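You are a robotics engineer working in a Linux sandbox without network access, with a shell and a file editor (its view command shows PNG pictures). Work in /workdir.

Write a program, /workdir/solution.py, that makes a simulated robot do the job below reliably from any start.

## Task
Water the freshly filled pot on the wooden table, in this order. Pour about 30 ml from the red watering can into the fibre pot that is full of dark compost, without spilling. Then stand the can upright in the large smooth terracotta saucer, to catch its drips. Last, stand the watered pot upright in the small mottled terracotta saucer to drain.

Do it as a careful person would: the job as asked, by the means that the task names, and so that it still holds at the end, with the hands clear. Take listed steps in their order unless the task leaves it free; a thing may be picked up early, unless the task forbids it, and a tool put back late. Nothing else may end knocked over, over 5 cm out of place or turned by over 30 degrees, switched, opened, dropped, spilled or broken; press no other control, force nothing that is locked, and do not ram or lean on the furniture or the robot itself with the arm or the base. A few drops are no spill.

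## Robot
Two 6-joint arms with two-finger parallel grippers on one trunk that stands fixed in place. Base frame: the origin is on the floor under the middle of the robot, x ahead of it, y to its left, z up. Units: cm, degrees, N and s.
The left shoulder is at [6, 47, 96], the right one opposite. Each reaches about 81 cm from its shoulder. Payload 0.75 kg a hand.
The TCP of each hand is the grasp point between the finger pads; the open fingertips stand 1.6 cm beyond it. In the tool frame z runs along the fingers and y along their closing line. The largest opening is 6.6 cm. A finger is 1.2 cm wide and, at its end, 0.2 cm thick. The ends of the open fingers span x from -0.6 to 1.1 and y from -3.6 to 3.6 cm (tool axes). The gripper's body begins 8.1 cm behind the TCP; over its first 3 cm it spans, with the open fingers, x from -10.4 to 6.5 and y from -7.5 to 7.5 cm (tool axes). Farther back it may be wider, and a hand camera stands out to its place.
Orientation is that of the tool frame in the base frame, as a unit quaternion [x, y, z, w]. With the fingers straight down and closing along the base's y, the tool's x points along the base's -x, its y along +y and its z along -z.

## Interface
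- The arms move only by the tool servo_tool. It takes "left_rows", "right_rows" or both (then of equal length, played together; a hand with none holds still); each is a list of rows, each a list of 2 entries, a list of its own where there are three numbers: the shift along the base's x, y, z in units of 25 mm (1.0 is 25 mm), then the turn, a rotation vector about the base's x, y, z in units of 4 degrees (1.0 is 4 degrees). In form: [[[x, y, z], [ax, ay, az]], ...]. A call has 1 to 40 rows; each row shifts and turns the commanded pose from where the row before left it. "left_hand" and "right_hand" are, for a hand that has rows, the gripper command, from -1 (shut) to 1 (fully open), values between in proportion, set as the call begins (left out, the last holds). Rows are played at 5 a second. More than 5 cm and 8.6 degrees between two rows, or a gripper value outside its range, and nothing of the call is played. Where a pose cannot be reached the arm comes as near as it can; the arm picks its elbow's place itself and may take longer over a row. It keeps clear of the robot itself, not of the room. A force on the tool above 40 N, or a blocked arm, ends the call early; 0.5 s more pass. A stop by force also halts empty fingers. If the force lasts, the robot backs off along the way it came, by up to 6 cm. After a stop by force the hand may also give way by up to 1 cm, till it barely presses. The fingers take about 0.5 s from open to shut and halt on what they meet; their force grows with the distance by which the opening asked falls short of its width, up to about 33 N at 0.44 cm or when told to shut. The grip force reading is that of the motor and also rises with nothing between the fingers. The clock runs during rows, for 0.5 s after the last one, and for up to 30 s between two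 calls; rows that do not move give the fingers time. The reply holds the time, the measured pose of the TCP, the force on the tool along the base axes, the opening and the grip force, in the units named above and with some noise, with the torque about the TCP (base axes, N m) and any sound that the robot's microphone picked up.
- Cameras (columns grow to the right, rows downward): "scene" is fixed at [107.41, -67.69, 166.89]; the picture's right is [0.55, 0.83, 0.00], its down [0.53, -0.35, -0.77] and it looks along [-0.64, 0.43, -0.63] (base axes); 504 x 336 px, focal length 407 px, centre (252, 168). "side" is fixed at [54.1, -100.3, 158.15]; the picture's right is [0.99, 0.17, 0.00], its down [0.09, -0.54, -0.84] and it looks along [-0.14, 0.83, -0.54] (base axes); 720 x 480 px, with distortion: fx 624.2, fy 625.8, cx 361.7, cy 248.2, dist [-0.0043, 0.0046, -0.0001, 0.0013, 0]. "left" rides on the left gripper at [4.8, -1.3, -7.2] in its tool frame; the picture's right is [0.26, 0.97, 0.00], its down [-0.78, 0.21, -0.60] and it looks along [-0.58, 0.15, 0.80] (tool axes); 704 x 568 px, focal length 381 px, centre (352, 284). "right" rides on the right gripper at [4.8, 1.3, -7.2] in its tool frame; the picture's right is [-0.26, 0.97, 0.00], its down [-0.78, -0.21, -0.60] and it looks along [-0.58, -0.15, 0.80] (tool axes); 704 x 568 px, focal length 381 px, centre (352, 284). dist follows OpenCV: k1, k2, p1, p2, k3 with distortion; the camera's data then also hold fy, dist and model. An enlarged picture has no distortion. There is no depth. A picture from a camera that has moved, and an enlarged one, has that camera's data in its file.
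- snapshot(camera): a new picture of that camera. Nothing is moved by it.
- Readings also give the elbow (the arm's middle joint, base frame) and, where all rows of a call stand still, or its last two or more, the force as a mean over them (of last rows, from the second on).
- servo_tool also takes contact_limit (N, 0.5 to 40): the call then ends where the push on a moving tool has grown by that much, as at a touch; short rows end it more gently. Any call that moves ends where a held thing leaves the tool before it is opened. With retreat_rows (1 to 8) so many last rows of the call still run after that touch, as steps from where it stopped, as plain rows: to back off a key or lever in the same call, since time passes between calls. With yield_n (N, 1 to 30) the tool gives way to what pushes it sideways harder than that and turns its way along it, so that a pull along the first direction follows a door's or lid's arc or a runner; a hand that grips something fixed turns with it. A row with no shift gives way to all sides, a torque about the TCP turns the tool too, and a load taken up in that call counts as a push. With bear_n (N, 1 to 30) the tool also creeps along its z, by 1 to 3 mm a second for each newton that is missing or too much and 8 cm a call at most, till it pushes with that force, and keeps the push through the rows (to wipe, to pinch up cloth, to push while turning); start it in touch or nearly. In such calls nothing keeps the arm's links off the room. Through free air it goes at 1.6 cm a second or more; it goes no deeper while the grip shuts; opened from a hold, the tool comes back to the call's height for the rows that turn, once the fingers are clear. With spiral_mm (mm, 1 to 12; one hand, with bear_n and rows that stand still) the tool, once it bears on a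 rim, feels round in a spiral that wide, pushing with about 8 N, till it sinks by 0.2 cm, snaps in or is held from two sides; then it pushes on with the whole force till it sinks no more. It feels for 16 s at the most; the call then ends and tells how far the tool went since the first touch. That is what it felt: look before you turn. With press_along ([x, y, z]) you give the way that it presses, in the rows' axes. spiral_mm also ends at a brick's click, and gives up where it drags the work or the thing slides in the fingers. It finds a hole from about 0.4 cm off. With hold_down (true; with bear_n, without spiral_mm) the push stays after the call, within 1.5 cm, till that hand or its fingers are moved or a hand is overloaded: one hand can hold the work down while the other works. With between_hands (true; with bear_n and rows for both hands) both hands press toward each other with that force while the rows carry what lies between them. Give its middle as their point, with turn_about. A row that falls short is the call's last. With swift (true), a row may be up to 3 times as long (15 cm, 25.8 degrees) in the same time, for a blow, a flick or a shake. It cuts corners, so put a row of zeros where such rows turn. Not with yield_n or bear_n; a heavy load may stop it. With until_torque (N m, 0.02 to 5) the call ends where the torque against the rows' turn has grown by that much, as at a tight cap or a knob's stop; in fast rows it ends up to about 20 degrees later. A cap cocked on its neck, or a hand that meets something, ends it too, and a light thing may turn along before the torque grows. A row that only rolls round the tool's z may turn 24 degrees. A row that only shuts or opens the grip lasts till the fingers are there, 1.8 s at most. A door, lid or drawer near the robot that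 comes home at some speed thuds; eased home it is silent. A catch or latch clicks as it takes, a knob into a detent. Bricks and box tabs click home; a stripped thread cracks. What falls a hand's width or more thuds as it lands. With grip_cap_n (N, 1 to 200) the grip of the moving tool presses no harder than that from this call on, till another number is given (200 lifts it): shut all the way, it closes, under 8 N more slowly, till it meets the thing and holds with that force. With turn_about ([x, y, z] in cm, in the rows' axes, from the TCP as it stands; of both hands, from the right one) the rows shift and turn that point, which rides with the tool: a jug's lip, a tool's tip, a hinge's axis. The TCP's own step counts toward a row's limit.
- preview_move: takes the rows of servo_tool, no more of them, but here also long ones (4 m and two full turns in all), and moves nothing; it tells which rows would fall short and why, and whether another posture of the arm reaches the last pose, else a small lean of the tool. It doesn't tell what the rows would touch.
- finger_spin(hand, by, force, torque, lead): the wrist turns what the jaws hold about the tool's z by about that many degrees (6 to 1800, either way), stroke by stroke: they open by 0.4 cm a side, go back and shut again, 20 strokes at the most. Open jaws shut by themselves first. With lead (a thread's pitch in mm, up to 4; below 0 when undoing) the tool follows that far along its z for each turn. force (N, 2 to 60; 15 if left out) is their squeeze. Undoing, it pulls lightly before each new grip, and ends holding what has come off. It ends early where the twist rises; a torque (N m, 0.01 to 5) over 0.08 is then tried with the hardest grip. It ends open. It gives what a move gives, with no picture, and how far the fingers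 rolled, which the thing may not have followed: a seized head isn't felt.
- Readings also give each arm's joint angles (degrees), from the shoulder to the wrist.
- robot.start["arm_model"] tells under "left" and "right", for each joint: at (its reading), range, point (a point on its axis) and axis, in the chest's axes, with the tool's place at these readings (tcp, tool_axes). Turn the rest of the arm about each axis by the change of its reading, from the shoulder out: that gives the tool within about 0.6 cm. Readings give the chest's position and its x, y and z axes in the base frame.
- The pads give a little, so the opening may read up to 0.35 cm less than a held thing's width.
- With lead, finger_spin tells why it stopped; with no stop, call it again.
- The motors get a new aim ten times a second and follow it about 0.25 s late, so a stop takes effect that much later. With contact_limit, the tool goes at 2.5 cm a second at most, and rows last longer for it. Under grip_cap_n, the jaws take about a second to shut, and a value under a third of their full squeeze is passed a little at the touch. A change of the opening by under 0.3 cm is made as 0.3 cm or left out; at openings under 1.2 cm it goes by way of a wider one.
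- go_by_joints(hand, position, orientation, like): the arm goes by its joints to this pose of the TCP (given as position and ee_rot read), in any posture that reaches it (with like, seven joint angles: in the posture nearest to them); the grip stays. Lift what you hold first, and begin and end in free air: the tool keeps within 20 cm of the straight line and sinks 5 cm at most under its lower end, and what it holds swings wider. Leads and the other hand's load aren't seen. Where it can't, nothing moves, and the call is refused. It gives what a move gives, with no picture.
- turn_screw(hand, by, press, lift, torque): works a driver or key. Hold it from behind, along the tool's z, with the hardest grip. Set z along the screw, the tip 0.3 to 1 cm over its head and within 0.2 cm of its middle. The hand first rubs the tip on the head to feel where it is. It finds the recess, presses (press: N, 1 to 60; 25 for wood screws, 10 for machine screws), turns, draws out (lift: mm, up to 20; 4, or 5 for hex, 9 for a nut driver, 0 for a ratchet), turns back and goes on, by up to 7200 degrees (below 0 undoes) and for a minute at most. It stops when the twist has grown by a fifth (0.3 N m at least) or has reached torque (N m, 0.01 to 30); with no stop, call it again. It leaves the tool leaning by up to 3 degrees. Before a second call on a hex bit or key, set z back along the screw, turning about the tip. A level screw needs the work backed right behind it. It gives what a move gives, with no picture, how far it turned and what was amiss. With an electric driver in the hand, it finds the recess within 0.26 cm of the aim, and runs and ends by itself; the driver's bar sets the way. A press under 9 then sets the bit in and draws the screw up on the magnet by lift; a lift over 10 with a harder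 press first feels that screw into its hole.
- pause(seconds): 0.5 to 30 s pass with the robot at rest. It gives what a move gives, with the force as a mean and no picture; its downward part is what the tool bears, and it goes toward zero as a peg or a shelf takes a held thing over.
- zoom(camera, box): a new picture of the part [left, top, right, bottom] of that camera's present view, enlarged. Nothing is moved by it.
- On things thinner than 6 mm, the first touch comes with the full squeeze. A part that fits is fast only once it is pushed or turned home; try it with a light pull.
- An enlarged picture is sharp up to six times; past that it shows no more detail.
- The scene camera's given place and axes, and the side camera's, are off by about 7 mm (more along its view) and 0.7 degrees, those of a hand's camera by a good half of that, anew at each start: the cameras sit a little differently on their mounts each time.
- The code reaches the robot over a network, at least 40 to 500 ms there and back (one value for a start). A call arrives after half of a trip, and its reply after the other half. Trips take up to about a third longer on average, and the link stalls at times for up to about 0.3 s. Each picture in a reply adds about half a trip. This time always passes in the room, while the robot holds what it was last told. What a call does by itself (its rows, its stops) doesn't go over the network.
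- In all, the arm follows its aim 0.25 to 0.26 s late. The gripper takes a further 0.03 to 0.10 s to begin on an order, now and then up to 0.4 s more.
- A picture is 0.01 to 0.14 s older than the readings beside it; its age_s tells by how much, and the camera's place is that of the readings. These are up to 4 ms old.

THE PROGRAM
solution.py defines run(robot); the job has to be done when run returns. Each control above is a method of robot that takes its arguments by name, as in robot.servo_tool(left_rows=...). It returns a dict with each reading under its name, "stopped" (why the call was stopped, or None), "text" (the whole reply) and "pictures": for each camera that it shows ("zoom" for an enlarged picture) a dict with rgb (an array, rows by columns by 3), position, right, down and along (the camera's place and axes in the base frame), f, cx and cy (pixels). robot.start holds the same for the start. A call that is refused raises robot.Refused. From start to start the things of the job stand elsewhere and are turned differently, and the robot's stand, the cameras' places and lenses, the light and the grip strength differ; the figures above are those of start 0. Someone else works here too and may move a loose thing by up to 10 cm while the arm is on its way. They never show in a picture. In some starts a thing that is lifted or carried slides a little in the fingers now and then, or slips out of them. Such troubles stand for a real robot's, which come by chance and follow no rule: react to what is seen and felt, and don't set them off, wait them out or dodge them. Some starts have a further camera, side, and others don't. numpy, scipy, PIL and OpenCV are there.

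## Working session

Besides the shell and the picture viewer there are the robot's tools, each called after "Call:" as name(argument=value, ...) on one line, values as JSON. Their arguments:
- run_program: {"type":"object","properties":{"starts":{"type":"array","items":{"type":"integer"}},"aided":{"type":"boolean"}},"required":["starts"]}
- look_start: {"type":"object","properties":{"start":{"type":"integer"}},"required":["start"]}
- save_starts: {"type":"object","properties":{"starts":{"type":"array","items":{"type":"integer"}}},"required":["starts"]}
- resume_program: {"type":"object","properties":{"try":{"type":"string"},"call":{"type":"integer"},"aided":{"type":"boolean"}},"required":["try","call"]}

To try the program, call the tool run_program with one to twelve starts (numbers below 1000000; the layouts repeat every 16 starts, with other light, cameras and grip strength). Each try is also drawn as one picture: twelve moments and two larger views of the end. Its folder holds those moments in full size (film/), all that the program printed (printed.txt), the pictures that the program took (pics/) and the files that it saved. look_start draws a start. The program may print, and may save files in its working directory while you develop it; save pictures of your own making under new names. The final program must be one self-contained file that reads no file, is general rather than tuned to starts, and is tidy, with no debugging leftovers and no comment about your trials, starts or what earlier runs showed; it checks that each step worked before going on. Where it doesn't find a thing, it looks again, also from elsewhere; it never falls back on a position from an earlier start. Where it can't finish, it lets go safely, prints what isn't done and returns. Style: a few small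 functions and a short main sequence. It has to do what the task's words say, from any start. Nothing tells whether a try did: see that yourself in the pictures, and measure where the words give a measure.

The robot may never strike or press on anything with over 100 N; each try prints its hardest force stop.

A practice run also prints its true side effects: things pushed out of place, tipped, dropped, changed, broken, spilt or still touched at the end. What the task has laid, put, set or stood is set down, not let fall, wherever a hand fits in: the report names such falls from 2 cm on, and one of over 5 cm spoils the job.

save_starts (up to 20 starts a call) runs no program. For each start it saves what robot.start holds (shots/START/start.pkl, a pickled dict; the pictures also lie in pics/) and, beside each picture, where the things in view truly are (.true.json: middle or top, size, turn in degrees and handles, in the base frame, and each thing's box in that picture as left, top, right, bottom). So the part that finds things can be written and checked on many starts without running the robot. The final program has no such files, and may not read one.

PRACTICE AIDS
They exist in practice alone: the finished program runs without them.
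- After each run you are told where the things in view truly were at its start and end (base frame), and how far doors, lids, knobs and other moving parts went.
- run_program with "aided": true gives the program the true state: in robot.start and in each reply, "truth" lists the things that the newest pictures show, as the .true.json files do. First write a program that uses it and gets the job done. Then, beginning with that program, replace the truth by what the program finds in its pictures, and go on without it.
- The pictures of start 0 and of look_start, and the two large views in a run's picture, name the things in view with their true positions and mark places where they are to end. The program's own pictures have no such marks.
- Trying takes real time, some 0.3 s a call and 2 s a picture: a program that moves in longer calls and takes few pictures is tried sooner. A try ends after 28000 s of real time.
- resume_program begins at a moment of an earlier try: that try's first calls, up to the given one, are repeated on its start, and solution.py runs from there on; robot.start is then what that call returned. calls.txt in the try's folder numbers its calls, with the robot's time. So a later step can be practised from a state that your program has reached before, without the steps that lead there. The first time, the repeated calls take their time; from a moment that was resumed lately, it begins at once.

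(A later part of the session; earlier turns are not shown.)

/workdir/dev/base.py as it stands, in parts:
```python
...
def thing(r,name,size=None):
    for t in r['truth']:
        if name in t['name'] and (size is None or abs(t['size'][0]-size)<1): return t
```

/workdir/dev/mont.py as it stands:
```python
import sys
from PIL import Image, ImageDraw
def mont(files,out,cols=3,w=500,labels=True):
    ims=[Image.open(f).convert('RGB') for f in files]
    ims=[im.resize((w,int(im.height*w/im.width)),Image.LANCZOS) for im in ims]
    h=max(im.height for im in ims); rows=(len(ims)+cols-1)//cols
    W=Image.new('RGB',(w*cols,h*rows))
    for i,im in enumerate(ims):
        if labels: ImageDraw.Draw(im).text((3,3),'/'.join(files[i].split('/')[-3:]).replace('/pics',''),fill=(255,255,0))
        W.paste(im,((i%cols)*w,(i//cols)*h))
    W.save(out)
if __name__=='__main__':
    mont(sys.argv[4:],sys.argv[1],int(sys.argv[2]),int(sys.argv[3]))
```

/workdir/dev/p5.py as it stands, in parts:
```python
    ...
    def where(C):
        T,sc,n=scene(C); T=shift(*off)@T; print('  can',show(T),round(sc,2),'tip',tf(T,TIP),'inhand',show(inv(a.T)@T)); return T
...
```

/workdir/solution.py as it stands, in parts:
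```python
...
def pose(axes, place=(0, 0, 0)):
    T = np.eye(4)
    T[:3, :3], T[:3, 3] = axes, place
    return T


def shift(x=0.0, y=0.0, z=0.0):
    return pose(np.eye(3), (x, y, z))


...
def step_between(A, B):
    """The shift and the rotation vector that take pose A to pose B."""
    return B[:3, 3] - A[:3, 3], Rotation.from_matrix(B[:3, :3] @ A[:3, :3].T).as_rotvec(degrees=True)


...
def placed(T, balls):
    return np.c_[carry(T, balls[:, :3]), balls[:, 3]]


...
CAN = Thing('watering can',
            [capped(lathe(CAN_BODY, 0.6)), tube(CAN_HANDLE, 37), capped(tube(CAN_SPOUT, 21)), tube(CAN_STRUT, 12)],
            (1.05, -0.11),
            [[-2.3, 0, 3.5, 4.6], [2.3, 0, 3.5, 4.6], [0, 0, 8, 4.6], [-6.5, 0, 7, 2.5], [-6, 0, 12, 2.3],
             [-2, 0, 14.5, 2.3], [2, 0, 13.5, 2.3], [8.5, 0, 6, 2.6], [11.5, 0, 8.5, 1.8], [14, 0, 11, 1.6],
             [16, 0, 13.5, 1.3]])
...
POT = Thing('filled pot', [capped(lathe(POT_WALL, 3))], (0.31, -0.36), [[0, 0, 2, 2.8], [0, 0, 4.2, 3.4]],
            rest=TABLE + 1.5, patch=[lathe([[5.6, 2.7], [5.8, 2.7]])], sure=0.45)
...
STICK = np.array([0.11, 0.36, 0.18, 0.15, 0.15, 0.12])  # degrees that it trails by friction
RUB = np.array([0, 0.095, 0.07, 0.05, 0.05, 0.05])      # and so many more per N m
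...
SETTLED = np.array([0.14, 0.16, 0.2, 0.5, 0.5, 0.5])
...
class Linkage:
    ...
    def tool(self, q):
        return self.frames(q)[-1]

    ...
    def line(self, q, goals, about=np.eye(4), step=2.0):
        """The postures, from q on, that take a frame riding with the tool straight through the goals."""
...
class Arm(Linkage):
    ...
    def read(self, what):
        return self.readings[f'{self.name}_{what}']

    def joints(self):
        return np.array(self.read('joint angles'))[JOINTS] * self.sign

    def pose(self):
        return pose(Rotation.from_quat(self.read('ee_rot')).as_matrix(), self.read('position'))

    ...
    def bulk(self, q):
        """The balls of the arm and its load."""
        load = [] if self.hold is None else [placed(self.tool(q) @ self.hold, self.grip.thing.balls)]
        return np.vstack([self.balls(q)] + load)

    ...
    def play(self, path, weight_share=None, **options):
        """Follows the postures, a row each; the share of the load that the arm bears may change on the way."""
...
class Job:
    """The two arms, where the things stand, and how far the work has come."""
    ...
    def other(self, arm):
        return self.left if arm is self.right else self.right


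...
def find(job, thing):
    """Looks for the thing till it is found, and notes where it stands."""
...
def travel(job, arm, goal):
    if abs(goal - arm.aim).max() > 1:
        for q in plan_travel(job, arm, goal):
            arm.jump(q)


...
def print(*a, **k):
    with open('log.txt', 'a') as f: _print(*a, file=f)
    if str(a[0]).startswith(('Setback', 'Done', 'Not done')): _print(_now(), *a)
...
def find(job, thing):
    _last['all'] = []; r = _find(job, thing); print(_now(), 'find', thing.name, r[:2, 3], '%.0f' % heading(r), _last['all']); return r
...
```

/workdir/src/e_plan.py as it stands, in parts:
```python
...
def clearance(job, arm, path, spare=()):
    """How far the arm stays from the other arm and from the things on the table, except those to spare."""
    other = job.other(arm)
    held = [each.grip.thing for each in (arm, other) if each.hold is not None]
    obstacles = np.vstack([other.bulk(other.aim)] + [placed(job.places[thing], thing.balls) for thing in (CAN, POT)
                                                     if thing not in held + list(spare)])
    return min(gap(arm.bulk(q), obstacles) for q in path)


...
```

```bash
cd /workdir && for s in 0 3 6 10; do echo == $s; grep -v "find\|plan_" runs/021_start$s/log.txt | cut -c1-190 | head -19; done; cut -c1-290 runs/021_start3/arm.txt | head -30
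```

```text
== 0
   9.3   see#12 filled  [59.05  9.79 87.57] ypr [-0.1 -3.3  2.6] [0.22, 0.75, 0.76] off 2.0 d 20
  11.8   see#13 filled  [59.03  9.45 87.45] ypr [-0.  -2.4  2.3] [0.82, 0.82, 0.83] off 0.4 d 18
  14.2   see#14 filled  [58.88  9.49 87.29] ypr [-0.  -2.7  2.7] [0.81, 0.81, 0.82] off 0.2 d 14
  19.3   see#15 filled  [58.77  9.43 86.99] ypr [ 0.1 -1.4  2.1] [0.65, 0.26, 0.64] off 0.3 d 10
  26.6 pick width 5.02 force 4.1 tool in thing [ 0.06 -0.06  3.42] ypr [179.9  49.8 179.7] bias [0.   0.   0.49] ypr [-0.  -1.4  2.1] mount [ 0.11  0.23 -0.5 ] 1.00
  31.1   see#19 small s [59.01 26.56 85.86] ypr [-0.1 -1.6  2.4] [0.8, 0.61, 0.83] off 2.5 d 16
  31.1 aim load in target [-5.92  1.19  4.75] ypr [0.  0.6 0.3]
  35.3 bring err [-0.01 -0.02  0.09  0.02  0.02  0.07] width 5.02
  35.3   see#20 small s [59.06 26.63 85.93] ypr [-0.2 -1.8  2.5] [0.87, 0.87, 0.87] off 0.1 d 16
  35.3 aim load in target [-5.89 -0.09  5.18] ypr [-0.   0.2 -0. ]
  40.6 bring err [ 0.03 -0.16  0.08 -0.2  -0.08 -0.2 ] width 5.02
  40.6 aim load in target [-0.01 -0.16  3.19] ypr [-0.2 -0.  -0.2]
  53.9 set_down [59.04 26.61 86.54] ypr [15.2 -2.4  2. ]
  53.9   see#21 small s [59.24 26.97 86.12] ypr [-0.2 -1.   2.2] [0.69, 0.69, 0.69] off 0.4 d 17
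  53.9   see#21 filled  [59.57 26.87 86.48] ypr [15.1 -2.7  2.4] [0.76, 0.78, 0.78] off 0.6 d 18
Done: 0 ml poured, and the can and the pot stand in their saucers.
  59.9 cpu 3 views 22
== 3
   7.0   see#14 filled  [59.02  5.1  87.6 ] ypr [-0.1 -2.9  1.4] [0.38, 0.76, 0.78] off 1.4 d 22
   9.3   see#15 filled  [59.18  5.02 87.2 ] ypr [-0.  -1.4  1.4] [0.81, 0.8, 0.8] off 0.4 d 17
  14.3   see#16 filled  [59.05  5.02 87.11] ypr [-0.1 -1.7  1.8] [0.79, 0.78, 0.78] off 0.2 d 14
  21.8   see#17 filled  [58.96  5.01 87.01] ypr [ 0.  -0.6  0.8] [0.66, 0.19, 0.67] off 0.1 d 9
  31.5 pick width 5.08 force 3.6 tool in thing [-0.23 -0.26  3.76] ypr [179.3  49.5 179.2] bias [0.   0.   0.51] ypr [ 0.  -0.6  0.8] mount [ 0.22 -0.02 -0.05] 0.99
  35.4   see#23 small s [61.02 24.07 86.17] ypr [0.1 0.1 2.6] [0.82, 0.82, 0.82] off 1.4 d 17
  35.4 aim load in target [-7.4   0.77  4.28] ypr [-0.   0.3 -1.5]
  37.0 bring err [ 0.08 -0.12 -0.02  0.03 -0.08 -0.15] width 5.08
  37.0   see#24 small s [61.98 24.16 85.71] ypr [-0.  -1.9  2.4] [0.71, 0.71, 0.71] off 1.1 d 17
  37.0 aim load in target [-6.67 -0.11  5.63] ypr [0.  1.7 0.7]
  42.9 bring err [-0.09  0.23 -0.09  0.31 -0.06  0.21] width 5.08
  42.9 aim load in target [-0.03  0.24  3.01] ypr [ 0.2 -0.1  0.3]
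  55.6 set_down [61.96 24.13 86.32] ypr [14.8 -2.4  1.8]
  55.6   see#25 small s [62.07 24.44 85.78] ypr [ 0.  -0.3  0.9] [0.63, 0.63, 0.63] off 0.3 d 17
  55.6   see#25 filled  [62.26 24.49 86.09] ypr [14.8 -1.3  1.6] [0.74, 0.73, 0.74] off 0.5 d 17
Done: 0 ml poured, and the can and the pot stand in their saucers.
  60.6 cpu 3 views 26
== 6
  11.3   see#14 filled  [59.04  2.3  85.15] ypr [ 0.   3.4 -0.8] [0.14, 0.67, 0.67] off 3.0 d 22
  16.6   see#15 filled  [59.52  1.88 85.25] ypr [ 0.2  4.8 -0.4] [0.72, 0.73, 0.71] off 0.7 d 18
  19.0   see#16 filled  [59.41  1.73 85.57] ypr [ 0.2  3.7 -0.9] [0.77, 0.78, 0.79] off 0.4 d 14
  27.3   see#17 filled  [59.76  1.58 85.68] ypr [ 0.   3.4 -0.7] [0.61, 0.62, 0.61] off 0.4 d 10
  38.8 pick width 4.15 force 4.7 tool in thing [-0.43  0.61  2.1 ] ypr [150.   47.2 179.6] bias [ 0.    0.   -0.82] ypr [ 0.   3.4 -0.7] mount [ 0.03  0.05 -0.16] 0.93
  43.1   see#21 small s [62.88 18.14 85.  ] ypr [0. 0. 0.] [0.0, 0.0, 0.0] off 0.0 d 18
Setback: the small saucer does not show where it should.
  49.9   see#25 small s [62.87 18.14 85.  ] ypr [0. 0. 0.] [0.0, 0.0, 0.0] off 0.0 d 18
Setback: the small saucer does not show where it should.
  57.8   see#29 small s [62.87 18.15 85.  ] ypr [0. 0. 0.] [0.0, 0.0, 0.0] off 0.0 d 18
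Setback: the small saucer does not show where it should.
  64.5   see#33 small s [62.86 18.24 85.  ] ypr [0. 0. 0.] [0.0, 0.0, 0.0] off 0.0 d 18
Setback: the small saucer does not show where it should.
  73.5   see#37 small s [62.16 20.94 86.86] ypr [0.  3.4 1. ] [0.0, 0.31, 0.45] off 3.4 d 17
Setback: the small saucer does not show where it should.
  97.1 set_down [59.76  1.58 85.68] ypr [ 0.   3.4 -0.7]
Not done, as the small saucer does not show where it should: standing the pot in the small saucer.
 101.5 cpu 4 views 38
== 10
  14.1   see#16 filled  [60.12  6.6  86.9 ] ypr [-0.  -0.9  1.2] [0.23, 0.76, 0.76] off 1.7 d 21
  18.5   see#17 filled  [60.34  6.38 86.72] ypr [0.  0.7 1.6] [0.71, 0.71, 0.71] off 0.4 d 17
  21.4   see#18 filled  [60.18  6.25 86.82] ypr [-0.1  0.3  1.6] [0.77, 0.76, 0.75] off 0.2 d 14
  30.8   see#19 filled  [60.31  6.02 86.84] ypr [-0.1 -1.7  0.5] [0.65, 0.0, 0.64] off 0.3 d 9
  38.9 pick width 4.92 force 4.4 tool in thing [-0.33  0.4   2.74] ypr [164.5  45.6 179.2] bias [0.   0.   0.34] ypr [-0.  -1.7  0.5] mount [0. 0. 0.] 0.60
  44.1   see#23 small s [60.9  25.41 85.56] ypr [-0.1 -0.5  1.8] [0.9, 0.0, 0.92] off 1.9 d 19
  44.1 aim load in target [-9.29  0.94  4.91] ypr [ 0.  -0.6 -1. ]
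  46.9 bring err [-0.03 -0.02  0.18 -0.27 -0.35  0.27] width 4.9
  46.9   see#24 small s [60.84 25.3  85.47] ypr [-0.2 -0.7  1.9] [0.72, 0.72, 0.72] off 0.2 d 16
  46.9 aim load in target [-5.65  1.52  5.3 ] ypr [-0.   0.  -0.4]
  54.3 bring err [ 0.17 -0.12  0.11 -0.32 -0.17 -0.01] width 4.9
  54.3 aim load in target [ 0.09 -0.18  3.22] ypr [-0.   0.  -0.4]
  69.6 set_down [60.83 25.28 86.08] ypr [30.3 -1.5  1.3]
  69.6   see#25 small s [60.82 25.45 85.35] ypr [-0.2  0.3  1.7] [0.68, 0.68, 0.68] off 0.2 d 17
  69.6   see#25 filled  [60.59 26.37 85.81] ypr [30.3 -0.2  1.7] [0.5, 0.79, 0.8] off 1.1 d 18
Done: 0 ml poured, and the can and the pot stand in their saucers.
  75.0 cpu 3 views 26
   9.3 l 6 q [-55.1  36.5  67.6  51.9  55.  -77.6] e [ 0.11  0.08 -0.08 -0.12 -0.15 -0.02] way [ 1  1 -1  1 -1 -1] trim [0. 0. 0. 0. 0. 0.] xyz [-0.05 -0.02  0.05] fk [ 0.04 -0.02 -0.  ] w 6.61 F [-9.3, 13.1, 0.6] {}
  11.3 l 5 q [-51.8  43.1  60.4  49.   53.4 -73.5] e [ 0.17  0.37 -0.34 -0.36 -0.16  0.54] way [ 1  1 -1 -1 -1  1] trim [0. 0. 0. 0. 0. 0.] xyz [-0.16 -0.01  0.2 ] fk [-0.03 -0.03 -0.04] w 6.61 F [-15.2, 17.0, -0.1] {}
  12.3 l 1 q [-51.8  43.1  60.4  49.   53.4 -73.5] e [-0.03 -0.03  0.26  0.34 -0.16 -0.66] way [ 1  1 -1 -1 -1  1] trim [ 0.13  0.29 -0.27  0.    0.    0.43] xyz [-0.   -0.05  0.05] fk [-0.01 -0.03 -0.01] w 6.61 F [-12.5, 15.0, 0.5] {}
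  13.3 l 1 q [-51.8  43.1  60.4  49.   53.4 -73.5] e [-0.03 -0.03 -0.34  0.14  0.14  0.34] way [ 1  1  1 -1 -1 -1] trim [ 0.13  0.29 -0.06  0.    0.   -0.09] xyz [-0.06  0.04 -0.32] fk [ 0.   -0.02 -0.04] w 6.61 F [1.6, -3.1, 5.3] {}
  14.3 l 1 q [-51.8  43.1  60.4  49.   53.4 -73.5] e [-0.03 -0.13 -0.34 -0.16  0.24  0.84] way [ 1  1 -1 -1 -1 -1] trim [ 0.13  0.29 -0.33  0.    0.   -0.09] xyz [ 0.01  0.03 -0.27] fk [ 0.02 -0.02  0.05] w 6.61 F [-7.6, 8.9, 1.6] {}
  16.8 l 7 q [-51.8  43.1  60.4  49.   53.4 -73.5] e [-0.03 -0.13 -0.34 -0.16  0.34  0.84] way [ 1  1 -1 -1 -1 -1] trim [ 0.13  0.29 -0.33  0.    0.   -0.09] xyz [ 0.03  0.01 -0.26] fk [ 0.03 -0.01  0.06] w 6.61 F [-6.0, 8.8, 0.4] {'left_hand': 1.0}
  18.8 l 6 q [-48.5  52.6  50.1  48.2  51.7 -70. ] e [-0.22  0.08 -0.24 -0.03  0.3   0.31] way [ 1  1 -1 -1 -1  1] trim [ 0.13  0.29 -0.33  0.    0.   -0.09] xyz [ 0.12  0.1  -0.02] fk [-0.02 -0.06  0.02] w 6.61 F [-14.7, 14.7, 2.3] {}
  19.7 l 1 q [-48.5  52.6  50.1  48.2  51.7 -70. ] e [ 0.08 -0.42  0.96 -0.03  0.1   0.01] way [-1  1 -1 -1 -1  1] trim [-0.04  0.29 -0.52  0.    0.   -0.09] xyz [ 0.19 -0.28  0.2 ] fk [0.05 0.04 0.02] w 6.61 F [0.8, -0.5, 3.7] {}
  20.7 l 1 q [-48.5  52.6  50.1  48.2  51.7 -70. ] e [ 0.08  0.08 -0.34  0.17  0.2  -0.09] way [-1 -1  1 -1 -1  1] trim [-0.04 -0.04  0.25  0.    0.   -0.09] xyz [-0.09 -0.06 -0.12] fk [0.06 0.02 0.04] w 6.61 F [18.8, -21.9, -4.4] {}
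  21.8 l 1 q [-48.5  52.6  50.1  48.2  51.7 -70. ] e [ 0.18  0.28  0.16  0.17  0.   -0.09] way [-1 -1 -1 -1 -1  1] trim [-0.04 -0.04 -0.02  0.    0.   -0.09] xyz [-0.08 -0.24  0.42] fk [0.03 0.01 0.02] w 6.61 F [17.8, -20.9, -3.5] {}
  25.1 l 7 q [-48.5  52.6  50.1  48.2  51.7 -70. ] e [ 0.18  0.58  0.06  0.17 -0.1  -0.09] way [-1 -1 -1 -1 -1  1] trim [-0.04 -0.04 -0.02  0.    0.   -0.09] xyz [-0.1  -0.23  0.75] fk [ 0.02 -0.02  0.08] w 5.08 F [13.2, -15.5, 0.3] {'left_hand': -1, 'grip_cap_n': 6}
  26.8 l 4 q [-48.7  51.9  49.6  47.9  52.1 -69.7] e [ 0.18  0.32  0.45  0.36 -0.48 -0.47] way [-1 -1 -1 -1  1  1] trim [-0.04 -0.04 -0.02  0.    0.   -0.09] xyz [-0.1  -0.18  0.55] fk [ 0.02 -0.01 -0.01] w 5.08 F [0.1, -0.1, -8.4] {'weight_share': 1}
  28.6 l 4 q [-48.7  50.3  46.4  45.3  55.5 -65.3] e [ 0.18  0.38  0.19  0.06 -0.32  0.13] way [-1 -1 -1 -1  1  1] trim [-0.04 -0.04 -0.02  0.    0.   -0.09] xyz [-0.08 -0.11  0.48] fk [ 0.05  0.01 -0.05] w 5.08 F [12.0, -13.8, -4.9] {}
  29.5 l 1 q [-48.7  50.3  46.4  45.3  55.5 -65.3] e [ 0.08 -0.32  0.79  0.16 -0.42 -0.37] way [ 1  1 -1 -1  1  1] trim [ 0.11  0.27 -0.02  0.    0.   -0.09] xyz [ 0.04 -0.1   0.09] fk [ 0.02  0.02 -0.02] w 5.08 F [-18.9, 21.8, -2.4] {}
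  30.5 l 1 q [-48.7  50.3  46.4  45.3  55.5 -65.3] e [ 0.08  0.18 -0.71  0.06 -0.12 -0.07] way [ 1 -1  1 -1  1  1] trim [ 0.11  0.01  0.61  0.    0.   -0.09] xyz [-0.15  0.14 -0.23] fk [0.06 0.04 0.07] w 5.08 F [19.4, -22.6, -2.7] {}
  31.5 l 1 q [-48.7  50.3  46.4  45.3  55.5 -65.3] e [ 0.08  0.18 -0.11  0.06 -0.02  0.13] way [ 1  1 -1 -1  1  1] trim [ 0.11  0.16  0.05  0.    0.   -0.09] xyz [-0.06 -0.01  0.12] fk [ 0.03  0.05 -0.01] w 5.08 F [-18.4, 21.4, -2.1] {}
  35.4 l 11 q [-41.5  23.2  95.2  60.2  48.2 -93. ] e [-0.15 -0.24  0.56  0.54 -0.29 -0.71] way [ 1 -1  1  1 -1 -1] trim [ 0.11  0.16  0.05  0.    0.   -0.09] xyz [ 0.13  0.05 -0.02] fk [-0.01  0.01 -0.04] w 5.08 F [12.6, -11.8, -4.1] {}
  37.0 l 3 q [-40.9  26.   89.   57.9  50.6 -87.6] e [ 0.03 -0.15  0.11 -0.1   0.17 -0.01] way [ 1  1 -1 -1  1  1] trim [ 0.11  0.16  0.05  0.    0.   -0.09] xyz [ 0.07 -0.12 -0.02] fk [ 0.02 -0.01  0.03] w 5.08 F [-12.9, 10.5, -0.5] {}
  40.0 l 9 q [-34.6  34.6  79.8  59.8  45.3 -85. ] e [ 0.01 -0.15  0.28 -0.02 -0.08 -0.07] way [ 1  1 -1  1 -1  1] trim [ 0.11  0.16  0.05  0.    0.   -0.09] xyz [ 0.12 -0.02  0.02] fk [ 0.03  0.02 -0.01] w 5.08 F [-7.5, 4.3, 2.2] {}
  40.9 l 1 q [-34.6  34.6  79.8  59.8  45.3 -85. ] e [ 0.01 -0.15 -0.42 -0.42  0.02  0.43] way [ 1  1  1  1 -1  1] trim [ 0.11  0.16  0.27  0.    0.   -0.09] xyz [-0.07  0.14 -0.35] fk [ 0.03  0.02 -0.01] w 5.08 F [2.3, -1.0, 3.6] {}
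  41.9 l 1 q [-34.6  34.6  79.8  59.8  45.3 -85. ] e [ 0.01 -0.25  0.38 -0.02 -0.18 -0.07] way [ 1  1 -1  1 -1  1] trim [ 0.11  0.16 -0.06  0.    0.   -0.09] xyz [ 0.12 -0.04 -0.02] fk [ 0.01 -0.01 -0.01] w 5.08 F [-13.1, 9.7, 1.0] {}
  42.9 l 1 q [-34.6  34.6  79.8  59.8  45.3 -85. ] e [ 0.01  0.05 -0.42 -0.42 -0.08  0.43] way [ 1 -1  1  1 -1  1] trim [ 0.11 -0.04  0.24  0.    0.   -0.09] xyz [-0.09  0.21 -0.09] fk [0.01 0.07 0.05] w 5.08 F [13.1, -7.5, -6.7] {}
  45.9 l 11 q [-34.4  37.1  81.1  63.2  43.4 -89.7] e [-0.04  0.   -0.07  0.4  -0.32 -0.76] way [ 1  1  1  1 -1 -1] trim [ 0.11 -0.04  0.24  0.    0.   -0.09] xyz [-0.08  0.1  -0.03] fk [ 0.01 -0.05  0.09] w 5.08 F [-4.2, -0.4, 4.3] {}
  47.9 l 6 q [-34.4  37.1  81.1  63.2  43.4 -89.7] e [-0.04  0.   -0.27 -0.1  -0.22 -0.16] way [ 1  1  1  1 -1 -1] trim [ 0.11 -0.04  0.24  0.    0.   -0.09] xyz [-0.05  0.21 -0.12] fk [0.04 0.03 0.03] w 5.08 F [2.2, -3.1, 4.5] {'weight_share': 0}
  50.2 l 7 q [-34.4  37.1  81.1  63.2  43.4 -89.7] e [-0.14  0.   -0.37  0.1  -0.12 -0.16] way [ 1  1  1  1 -1 -1] trim [ 0.11 -0.04  0.24  0.    0.   -0.09] xyz [-0.07  0.21 -0.2 ] fk [ 0.04 -0.05  0.05] w 6.58 F [2.3, -1.2, 3.9] {'left_hand': 1.0, 'grip_cap_n': 200}
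  53.4 l 12 q [-41.5  22.2  87.   56.3  53.5 -83.5] e [ 0.04 -0.34 -0.01 -0.01 -0.38  0.26] way [-1 -1 -1 -1  1  1] trim [ 0.11 -0.04  0.24  0.    0.   -0.09] xyz [-0.01  0.04 -0.24] fk [ 0.04 -0.04  0.09] w 6.58 F [1.8, 0.8, -7.5] {}
  55.6 l 7 q [-41.5  22.2  87.   56.3  53.5 -83.5] e [ 0.04 -0.14  0.09 -0.01 -0.38  0.26] way [-1 -1 -1 -1  1  1] trim [ 0.11 -0.04  0.24  0.    0.   -0.09] xyz [-0.01  0.02 -0.09] fk [ 0.02 -0.04 -0.01] w 6.58 F [5.9, -3.7, -5.5] {'left_hand': 1}
```

```bash
cd /workdir && python3 dev/mont.py my/a.png 3 600 runs/021_start6/v021.jpg runs/021_start6/v037.jpg runs/021_start6/v017.jpg runs/021_start10/v019.jpg runs/021_start10/v024.jpg runs/021_start10/v025.jpg
```

```text
(no output)
```

View /workdir/my/a.png

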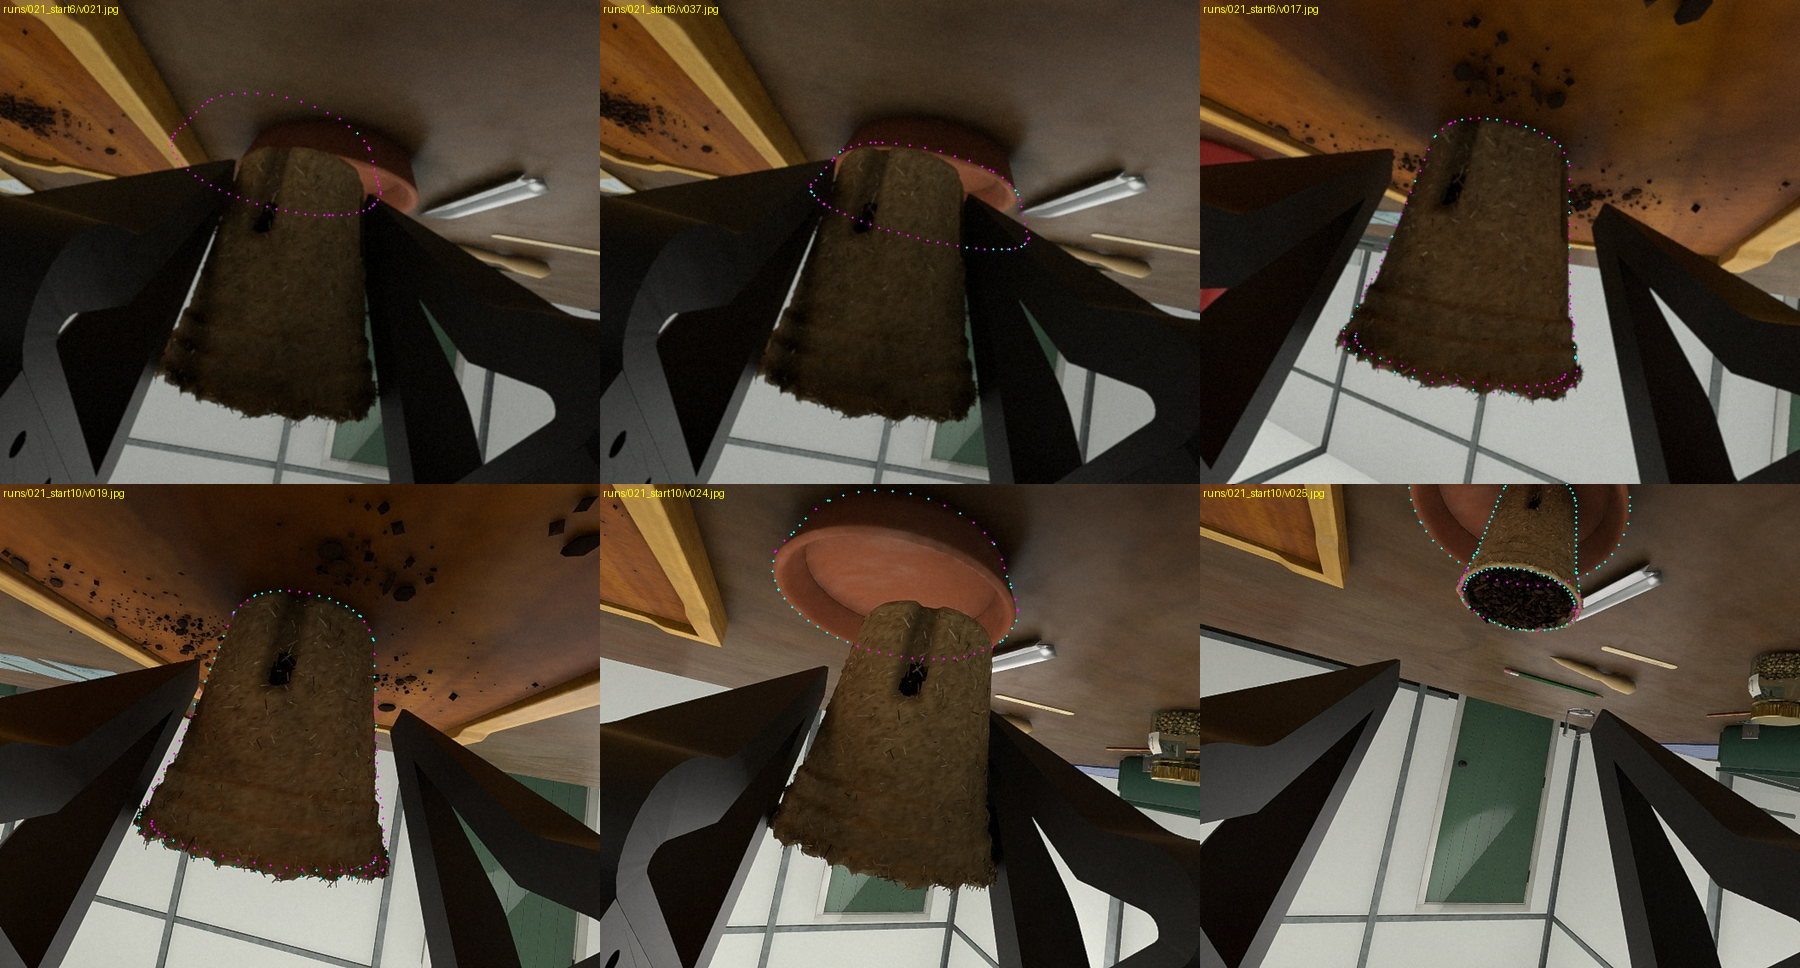

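```bash
cd /workdir && cat > dev/trim.py <<'EOF'


def run(robot):
    job = Job(robot); rng = np.random.default_rng(1)
    np.set_printoptions(suppress=True, linewidth=200, precision=2)
    S0, R0 = STICK.copy(), RUB.copy()
    for arm, q in ((job.left, np.array([-55, 25, 65, 50, 55, -77.])), (job.right, np.array([45, 5, 110, 62, -64, -145.]))):
        travel(job, job.other(arm), job.other(arm).parked); travel(job, arm, q); T0 = arm.tool(q)
        offs = rng.uniform(-2, 2, (8, 3))
        for F, flip, gain in ((1, 1, .8), (1, 0, .6), (.7, 1, .6), (.7, .5, .6), (.5, 1, .8), (.5, None, 1), (.85, .3, .5)):
            STICK[:], RUB[:] = S0 * F, R0 * F; arm.trim = np.zeros(6); res = []
            for o in offs:
                goal = shift(*o) @ T0; arm.play(arm.line(arm.aim, [goal], step=1.0)); n = 0
                def err(): m, s = step_between(arm.pose(), goal); return np.linalg.norm(m), np.linalg.norm(s)
                e0 = err()
                for _ in range(3):
                    error = arm.aim - arm.joints(); off = abs(error) > SETTLED
                    if not off.any() or (err()[0] < .22 and err()[1] < .8): break
                    if flip is not None: arm.way = np.where(off, np.where(np.sign(error) * arm.way > 0, np.sign(error), flip * np.sign(error) + 1e-3 * np.sign(error)), arm.way)
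                    arm.trim = np.clip(arm.trim + gain * error * off, -2, 2); arm.play([arm.aim]); n += 1
                e1 = err(); arm.play([arm.aim] * 7); res.append((*e0, *e1, *err(), n))
            res = np.array(res); print(arm.name[0], F, flip, gain, 'mean', res.mean(0), 'max', res.max(0)[:6])
EOF
cat src/*.py dev/trim.py > solution.py
```

```text
(no output)
```

Call:
run_program(starts=[3,6])

```text
start 3: the program crashed; ended at 0 s after 0 calls; force stops 0; side effects: none; picture: runs/022_start3/film.png
truly, at the start (base frame, cm): small watering can middle [62.0, -25.3, 93.3], turned 90.0 degrees; filled fibre pot middle [58.7, 5.4, 89.5], turned 136.0 degrees; plant saucer middle [46.9, -25.2, 86.4], turned 77.0 degrees; plant saucer middle [61.5, 24.6, 86.0], turned 8.0 degrees; plant mister trigger middle [47.3, -89.5, 103.0], turned to -0.0 degrees (shut 0.0, open 20.0); wooden plant label middle [47.9, 19.6, 85.7], turned 165.0 degrees; wooden plant label middle [48.0, 19.6, 85.5], turned 165.0 degrees; wooden plant label middle [47.9, 19.6, 85.3], turned 165.0 degrees; wooden plant label middle [47.9, 19.6, 85.1], turned 166.0 degrees; plant mister middle [50.0, -88.0, 96.2], turned 30.0 degrees; wooden pot tamper middle [47.0, 35.0, 88.3], turned 90.0 degrees; bamboo tray middle [61.6, 5.4, 86.1], turned 92.0 degrees
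truly, at the end (base frame, cm): small watering can middle [62.0, -25.3, 93.3], turned 90.0 degrees; filled fibre pot middle [58.7, 5.4, 89.5], turned 136.0 degrees; plant saucer middle [46.9, -25.2, 86.4], turned 77.0 degrees; plant saucer middle [61.5, 24.6, 86.0], turned 8.0 degrees; plant mister trigger middle [47.3, -89.5, 103.0], turned to -0.0 degrees (shut 0.0, open 20.0); wooden plant label middle [47.9, 19.6, 85.7], turned 165.0 degrees; wooden plant label middle [48.0, 19.6, 85.5], turned 165.0 degrees; wooden plant label middle [47.9, 19.6, 85.3], turned 165.0 degrees; wooden plant label middle [47.9, 19.6, 85.1], turned 166.0 degrees; plant mister middle [50.0, -88.0, 96.2], turned 30.0 degrees; wooden pot tamper middle [47.0, 35.0, 88.3], turned 90.0 degrees; bamboo tray middle [61.6, 5.4, 86.1], turned 92.0 degrees
truly, parts that move: plant mister trigger turns from 0 (shut) to 20 (open) degrees: -0 at the start, -0 to -0 on the way, -0 at the end
Traceback (most recent call last):
  File "solution.py", line 1189, in run
    travel(job, job.other(arm), job.other(arm).parked); travel(job, arm, q); T0 = arm.tool(q)
    ~~~~~~^^^^^^^^^^^^^^^^^^^^^^^^^^^^^^^^^^^^^^^^^^^^
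  File "solution.py", line 885, in travel
    for q in plan_travel(job, arm, goal):
             ~~~~~~~~~~~^^^^^^^^^^^^^^^^
  File "solution.py", line 814, in plan_travel
    needed = min(3.5, room(arm.aim) - 0.5, room(goal) - 0.5)
                      ~~~~^^^^^^^^^
  File "solution.py", line 812, in room
    return min(clearance(job, arm, [q]), headroom(arm.balls(q)))
               ~~~~~~~~~^^^^^^^^^^^^^^^
  File "solution.py", line 671, in clearance
    obstacles = np.vstack([other.bulk(other.aim)] + [placed(job.places[thing], thing.balls) for thing in (CAN, POT)
                                                            ~~~~~~~~~~^^^^^^^
KeyError: <<run_path>.Thing object at 0x7fab19dacc20>

start 6: the program crashed; ended at 0 s after 0 calls; force stops 0; side effects: none; picture: runs/022_start6/film.png
truly, at the start (base frame, cm): small watering can middle [62.0, -30.3, 93.3], turned 90.0 degrees; filled fibre pot middle [58.7, 0.5, 89.5], turned 136.0 degrees; plant saucer middle [46.5, -32.6, 86.4], turned 176.0 degrees; plant saucer middle [64.1, 18.8, 86.0], turned -156.0 degrees; wooden plant label middle [47.9, 14.6, 85.7], turned 165.0 degrees; wooden plant label middle [48.0, 14.6, 85.5], turned 165.0 degrees; wooden plant label middle [47.9, 14.6, 85.3], turned 165.0 degrees; wooden plant label middle [47.9, 14.6, 85.1], turned 166.0 degrees; plant mister trigger middle [47.4, -94.5, 103.0], turned to -0.0 degrees (shut 0.0, open 20.0); wooden pot tamper middle [47.0, 30.0, 88.3], turned 90.0 degrees; plant mister middle [50.0, -93.0, 96.2], turned 30.0 degrees; bamboo tray middle [61.6, 0.5, 86.1], turned 92.0 degrees
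truly, at the end (base frame, cm): small watering can middle [62.0, -30.3, 93.3], turned 90.0 degrees; filled fibre pot middle [58.7, 0.5, 89.5], turned 136.0 degrees; plant saucer middle [46.5, -32.6, 86.4], turned 176.0 degrees; plant saucer middle [64.1, 18.8, 86.0], turned -156.0 degrees; wooden plant label middle [47.9, 14.6, 85.7], turned 165.0 degrees; wooden plant label middle [48.0, 14.6, 85.5], turned 165.0 degrees; wooden plant label middle [47.9, 14.6, 85.3], turned 165.0 degrees; wooden plant label middle [47.9, 14.6, 85.1], turned 166.0 degrees; plant mister trigger middle [47.4, -94.5, 103.0], turned to -0.0 degrees (shut 0.0, open 20.0); wooden pot tamper middle [47.0, 30.0, 88.3], turned 90.0 degrees; plant mister middle [50.0, -93.0, 96.2], turned 30.0 degrees; bamboo tray middle [61.6, 0.5, 86.1], turned 92.0 degrees
truly, parts that move: plant mister trigger turns from 0 (shut) to 20 (open) degrees: -0 at the start, -0 to -0 on the way, -0 at the end
Traceback (most recent call last):
  File "solution.py", line 1189, in run
    travel(job, job.other(arm), job.other(arm).parked); travel(job, arm, q); T0 = arm.tool(q)
    ~~~~~~^^^^^^^^^^^^^^^^^^^^^^^^^^^^^^^^^^^^^^^^^^^^
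  File "solution.py", line 885, in travel
    for q in plan_travel(job, arm, goal):
             ~~~~~~~~~~~^^^^^^^^^^^^^^^^
  File "solution.py", line 814, in plan_travel
    needed = min(3.5, room(arm.aim) - 0.5, room(goal) - 0.5)
                      ~~~~^^^^^^^^^
  File "solution.py", line 812, in room
    return min(clearance(job, arm, [q]), headroom(arm.balls(q)))
               ~~~~~~~~~^^^^^^^^^^^^^^^
  File "solution.py", line 671, in clearance
    obstacles = np.vstack([other.bulk(other.aim)] + [placed(job.places[thing], thing.balls) for thing in (CAN, POT)
                                                            ~~~~~~~~~~^^^^^^^
KeyError: <<run_path>.Thing object at 0x7fd722a1cc20>
```

```bash
cd /workdir && python3 - <<'EOF'
def sub(f,a,b):
    s=open(f).read(); assert s.count(a)==1,(f,a,s.count(a)); open(f,'w').write(s.replace(a,b))
sub('src/e_plan.py',"""    held = [each.grip.thing for each in (arm, other) if each.hold is not None]
    obstacles = np.vstack([other.bulk(other.aim)] + [placed(job.places[thing], thing.balls) for thing in (CAN, POT)
                                                     if thing not in held + list(spare)])
""","""    spare = [*spare, *(each.grip.thing for each in (arm, other) if each.hold is not None)]
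    standing = [placed(T, thing.balls) for thing, T in job.places.items() if thing in (CAN, POT) and thing not in spare]
    obstacles = np.vstack([other.bulk(other.aim), *standing])
""")
sub('dev/trim.py',"job = Job(robot); rng","job = Job(robot); find(job, CAN); find(job, POT); rng")
EOF
cat src/*.py dev/trim.py > solution.py
```

```text
(no output)
```

Call:
run_program(starts=[3,6])

```text
start 3: the program ran to its end; ended at 528 s after 360 calls; force stops 0; side effects: none; picture: runs/023_start3/film.png
truly, at the start (base frame, cm): small watering can middle [62.0, -25.3, 93.3], turned 90.0 degrees; filled fibre pot middle [58.7, 5.4, 89.5], turned 136.0 degrees; plant saucer middle [46.9, -25.2, 86.4], turned 77.0 degrees; plant saucer middle [61.5, 24.6, 86.0], turned 8.0 degrees; plant mister trigger middle [47.3, -89.5, 103.0], turned to -0.0 degrees (shut 0.0, open 20.0); wooden plant label middle [47.9, 19.6, 85.7], turned 165.0 degrees; wooden plant label middle [48.0, 19.6, 85.5], turned 165.0 degrees; wooden plant label middle [47.9, 19.6, 85.3], turned 165.0 degrees; wooden plant label middle [47.9, 19.6, 85.1], turned 166.0 degrees; plant mister middle [50.0, -88.0, 96.2], turned 30.0 degrees; wooden pot tamper middle [47.0, 35.0, 88.3], turned 90.0 degrees; bamboo tray middle [61.6, 5.4, 86.1], turned 92.0 degrees
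truly, at the end (base frame, cm): small watering can middle [62.0, -25.3, 93.3], turned 90.0 degrees; filled fibre pot middle [58.7, 5.4, 89.5], turned 136.0 degrees; plant saucer middle [46.9, -25.2, 86.4], turned 77.0 degrees; plant saucer middle [61.5, 24.6, 86.0], turned 8.0 degrees; wooden pot tamper middle [47.0, 35.0, 88.3], turned 90.0 degrees; empty fibre pot middle [47.5, 45.0, 87.9], turned 150.0 degrees; kitchen roll middle [51.0, 61.0, 96.5], turned 90.0 degrees; wooden plant label middle [47.9, 19.6, 85.7], turned 165.0 degrees; wooden plant label middle [48.0, 19.6, 85.5], turned 165.0 degrees; wooden plant label middle [47.9, 19.6, 85.3], turned 165.0 degrees; wooden plant label middle [47.9, 19.6, 85.1], turned 166.0 degrees; empty fibre pot middle [71.5, -40.0, 87.9], turned 130.0 degrees; lid middle [61.5, 52.5, 90.6], turned 90.0 degrees; bamboo tray middle [61.6, 5.4, 86.1], turned 92.0 degrees; jar of coriander seed middle [61.5, 52.5, 87.9], turned 90.0 degrees
truly, parts that move: plant mister trigger turns from 0 (shut) to 20 (open) degrees: -0 at the start, -0 to -0 on the way, -0 at the end
l 1 1 0.8 mean [0.28 0.44 0.18 0.52 0.21 0.55 0.75] max [0.45 0.76 0.35 0.77 0.39 0.82]
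l 1 0 0.6 mean [0.23 0.37 0.17 0.31 0.18 0.34 0.5 ] max [0.33 0.71 0.22 0.43 0.26 0.43]
l 0.7 1 0.6 mean [0.41 0.52 0.21 0.36 0.2  0.39 1.5 ] max [0.8  0.93 0.62 0.74 0.67 0.81]
l 0.7 0.5 0.6 mean [0.46 0.47 0.15 0.28 0.16 0.31 1.38] max [0.73 0.75 0.21 0.38 0.2  0.42]
l 0.5 1 0.8 mean [0.71 0.66 0.14 0.27 0.13 0.24 1.25] max [1.13 0.97 0.21 0.45 0.24 0.38]
l 0.5 None 1 mean [0.72 0.82 0.19 0.43 0.2  0.41 1.62] max [1.28 1.26 0.52 1.01 0.56 1.01]
l 0.85 0.3 0.5 mean [0.34 0.38 0.2  0.33 0.2  0.34 1.  ] max [0.53 0.69 0.39 0.45 0.36 0.45]
r 1 1 0.8 mean [0.23 0.36 0.17 0.39 0.18 0.42 0.75] max [0.42 0.58 0.25 0.58 0.24 0.65]
r 1 0 0.6 mean [0.17 0.32 0.15 0.31 0.16 0.39 0.12] max [0.25 0.53 0.21 0.53 0.21 0.53]
r 0.7 1 0.6 mean [0.28 0.35 0.12 0.31 0.1  0.27 0.62] max [0.43 0.52 0.18 0.52 0.17 0.45]
r 0.7 0.5 0.6 mean [0.34 0.47 0.14 0.34 0.13 0.36 1.12] max [0.45 0.82 0.22 0.47 0.2  0.54]
r 0.5 1 0.8 mean [0.51 0.62 0.13 0.31 0.12 0.27 1.25] max [0.75 0.95 0.24 0.41 0.2  0.41]
r 0.5 None 1 mean [0.54 0.45 0.16 0.34 0.2  0.35 1.62] max [0.91 0.97 0.3  0.56 0.32 0.56]
r 0.85 0.3 0.5 mean [0.34 0.45 0.14 0.31 0.13 0.36 1.25] max [0.66 0.82 0.25 0.45 0.32 0.47]

start 6: the program ran to its end; ended at 567 s after 350 calls; force stops 0; side effects: none; picture: runs/023_start6/film.png
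truly, at the start (base frame, cm): small watering can middle [62.0, -30.3, 93.3], turned 90.0 degrees; filled fibre pot middle [58.7, 0.5, 89.5], turned 136.0 degrees; plant saucer middle [46.5, -32.6, 86.4], turned 176.0 degrees; plant saucer middle [64.1, 18.8, 86.0], turned -156.0 degrees; wooden plant label middle [47.9, 14.6, 85.7], turned 165.0 degrees; wooden plant label middle [48.0, 14.6, 85.5], turned 165.0 degrees; wooden plant label middle [47.9, 14.6, 85.3], turned 165.0 degrees; wooden plant label middle [47.9, 14.6, 85.1], turned 166.0 degrees; plant mister trigger middle [47.4, -94.5, 103.0], turned to -0.0 degrees (shut 0.0, open 20.0); wooden pot tamper middle [47.0, 30.0, 88.3], turned 90.0 degrees; plant mister middle [50.0, -93.0, 96.2], turned 30.0 degrees; bamboo tray middle [61.6, 0.5, 86.1], turned 92.0 degrees
truly, at the end (base frame, cm): small watering can middle [62.0, -30.3, 93.3], turned 90.0 degrees; filled fibre pot middle [58.7, 0.5, 89.5], turned 136.0 degrees; plant saucer middle [46.5, -32.6, 86.4], turned 176.0 degrees; plant saucer middle [64.1, 18.8, 86.0], turned -156.0 degrees; kitchen roll middle [51.0, 56.0, 96.5], turned 90.0 degrees; empty fibre pot middle [47.5, 40.0, 87.9], turned 150.0 degrees; wooden pot tamper middle [47.0, 30.0, 88.3], turned 90.0 degrees; lid middle [61.5, 47.5, 90.6], turned 90.0 degrees; empty fibre pot middle [71.5, -45.0, 87.9], turned 130.0 degrees; wooden plant label middle [47.9, 14.6, 85.7], turned 165.0 degrees; bamboo tray middle [61.6, 0.5, 86.1], turned 92.0 degrees; wooden plant label middle [48.0, 14.6, 85.5], turned 165.0 degrees; wooden plant label middle [47.9, 14.6, 85.3], turned 165.0 degrees; wooden plant label middle [47.9, 14.6, 85.1], turned 166.0 degrees; jar of coriander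 seed middle [61.5, 47.5, 87.9], turned 90.0 degrees
truly, parts that move: plant mister trigger turns from 0 (shut) to 20 (open) degrees: -0 at the start, -0 to -0 on the way, -0 at the end
l 1 1 0.8 mean [0.19 0.29 0.14 0.28 0.2  0.31 0.5 ] max [0.46 0.46 0.23 0.41 0.57 0.61]
l 1 0 0.6 mean [0.26 0.43 0.13 0.39 0.14 0.39 1.25] max [0.48 0.93 0.21 0.79 0.22 0.8 ]
l 0.7 1 0.6 mean [0.58 0.62 0.15 0.36 0.13 0.34 1.75] max [0.94 1.17 0.33 0.64 0.2  0.51]
l 0.7 0.5 0.6 mean [0.48 0.55 0.17 0.39 0.18 0.42 1.38] max [0.75 0.79 0.32 0.67 0.31 0.67]
l 0.5 1 0.8 mean [0.77 0.65 0.16 0.32 0.16 0.29 1.38] max [1.22 1.06 0.24 0.47 0.25 0.54]
l 0.5 None 1 mean [0.73 0.69 0.19 0.38 0.2  0.34 1.5 ] max [1.26 1.09 0.37 0.63 0.4  0.63]
l 0.85 0.3 0.5 mean [0.32 0.39 0.19 0.35 0.19 0.38 1.5 ] max [0.54 0.73 0.35 0.72 0.35 0.72]
r 1 1 0.8 mean [0.13 0.28 0.13 0.28 0.13 0.23 0.  ] max [0.21 0.42 0.21 0.42 0.21 0.28]
r 1 0 0.6 mean [0.11 0.24 0.11 0.24 0.11 0.23 0.  ] max [0.14 0.46 0.14 0.46 0.19 0.53]
r 0.7 1 0.6 mean [0.28 0.43 0.14 0.35 0.15 0.33 0.62] max [0.44 0.61 0.21 0.47 0.27 0.54]
r 0.7 0.5 0.6 mean [0.32 0.4  0.13 0.28 0.11 0.25 0.88] max [0.49 0.69 0.21 0.42 0.19 0.34]
r 0.5 1 0.8 mean [0.53 0.46 0.15 0.26 0.13 0.26 1.  ] max [0.93 0.88 0.2  0.59 0.21 0.45]
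r 0.5 None 1 mean [0.54 0.75 0.15 0.51 0.18 0.47 1.25] max [0.94 1.59 0.27 0.8  0.33 0.8 ]
r 0.85 0.3 0.5 mean [0.2  0.4  0.14 0.37 0.14 0.32 0.5 ] max [0.29 0.71 0.2  0.49 0.2  0.54]
```

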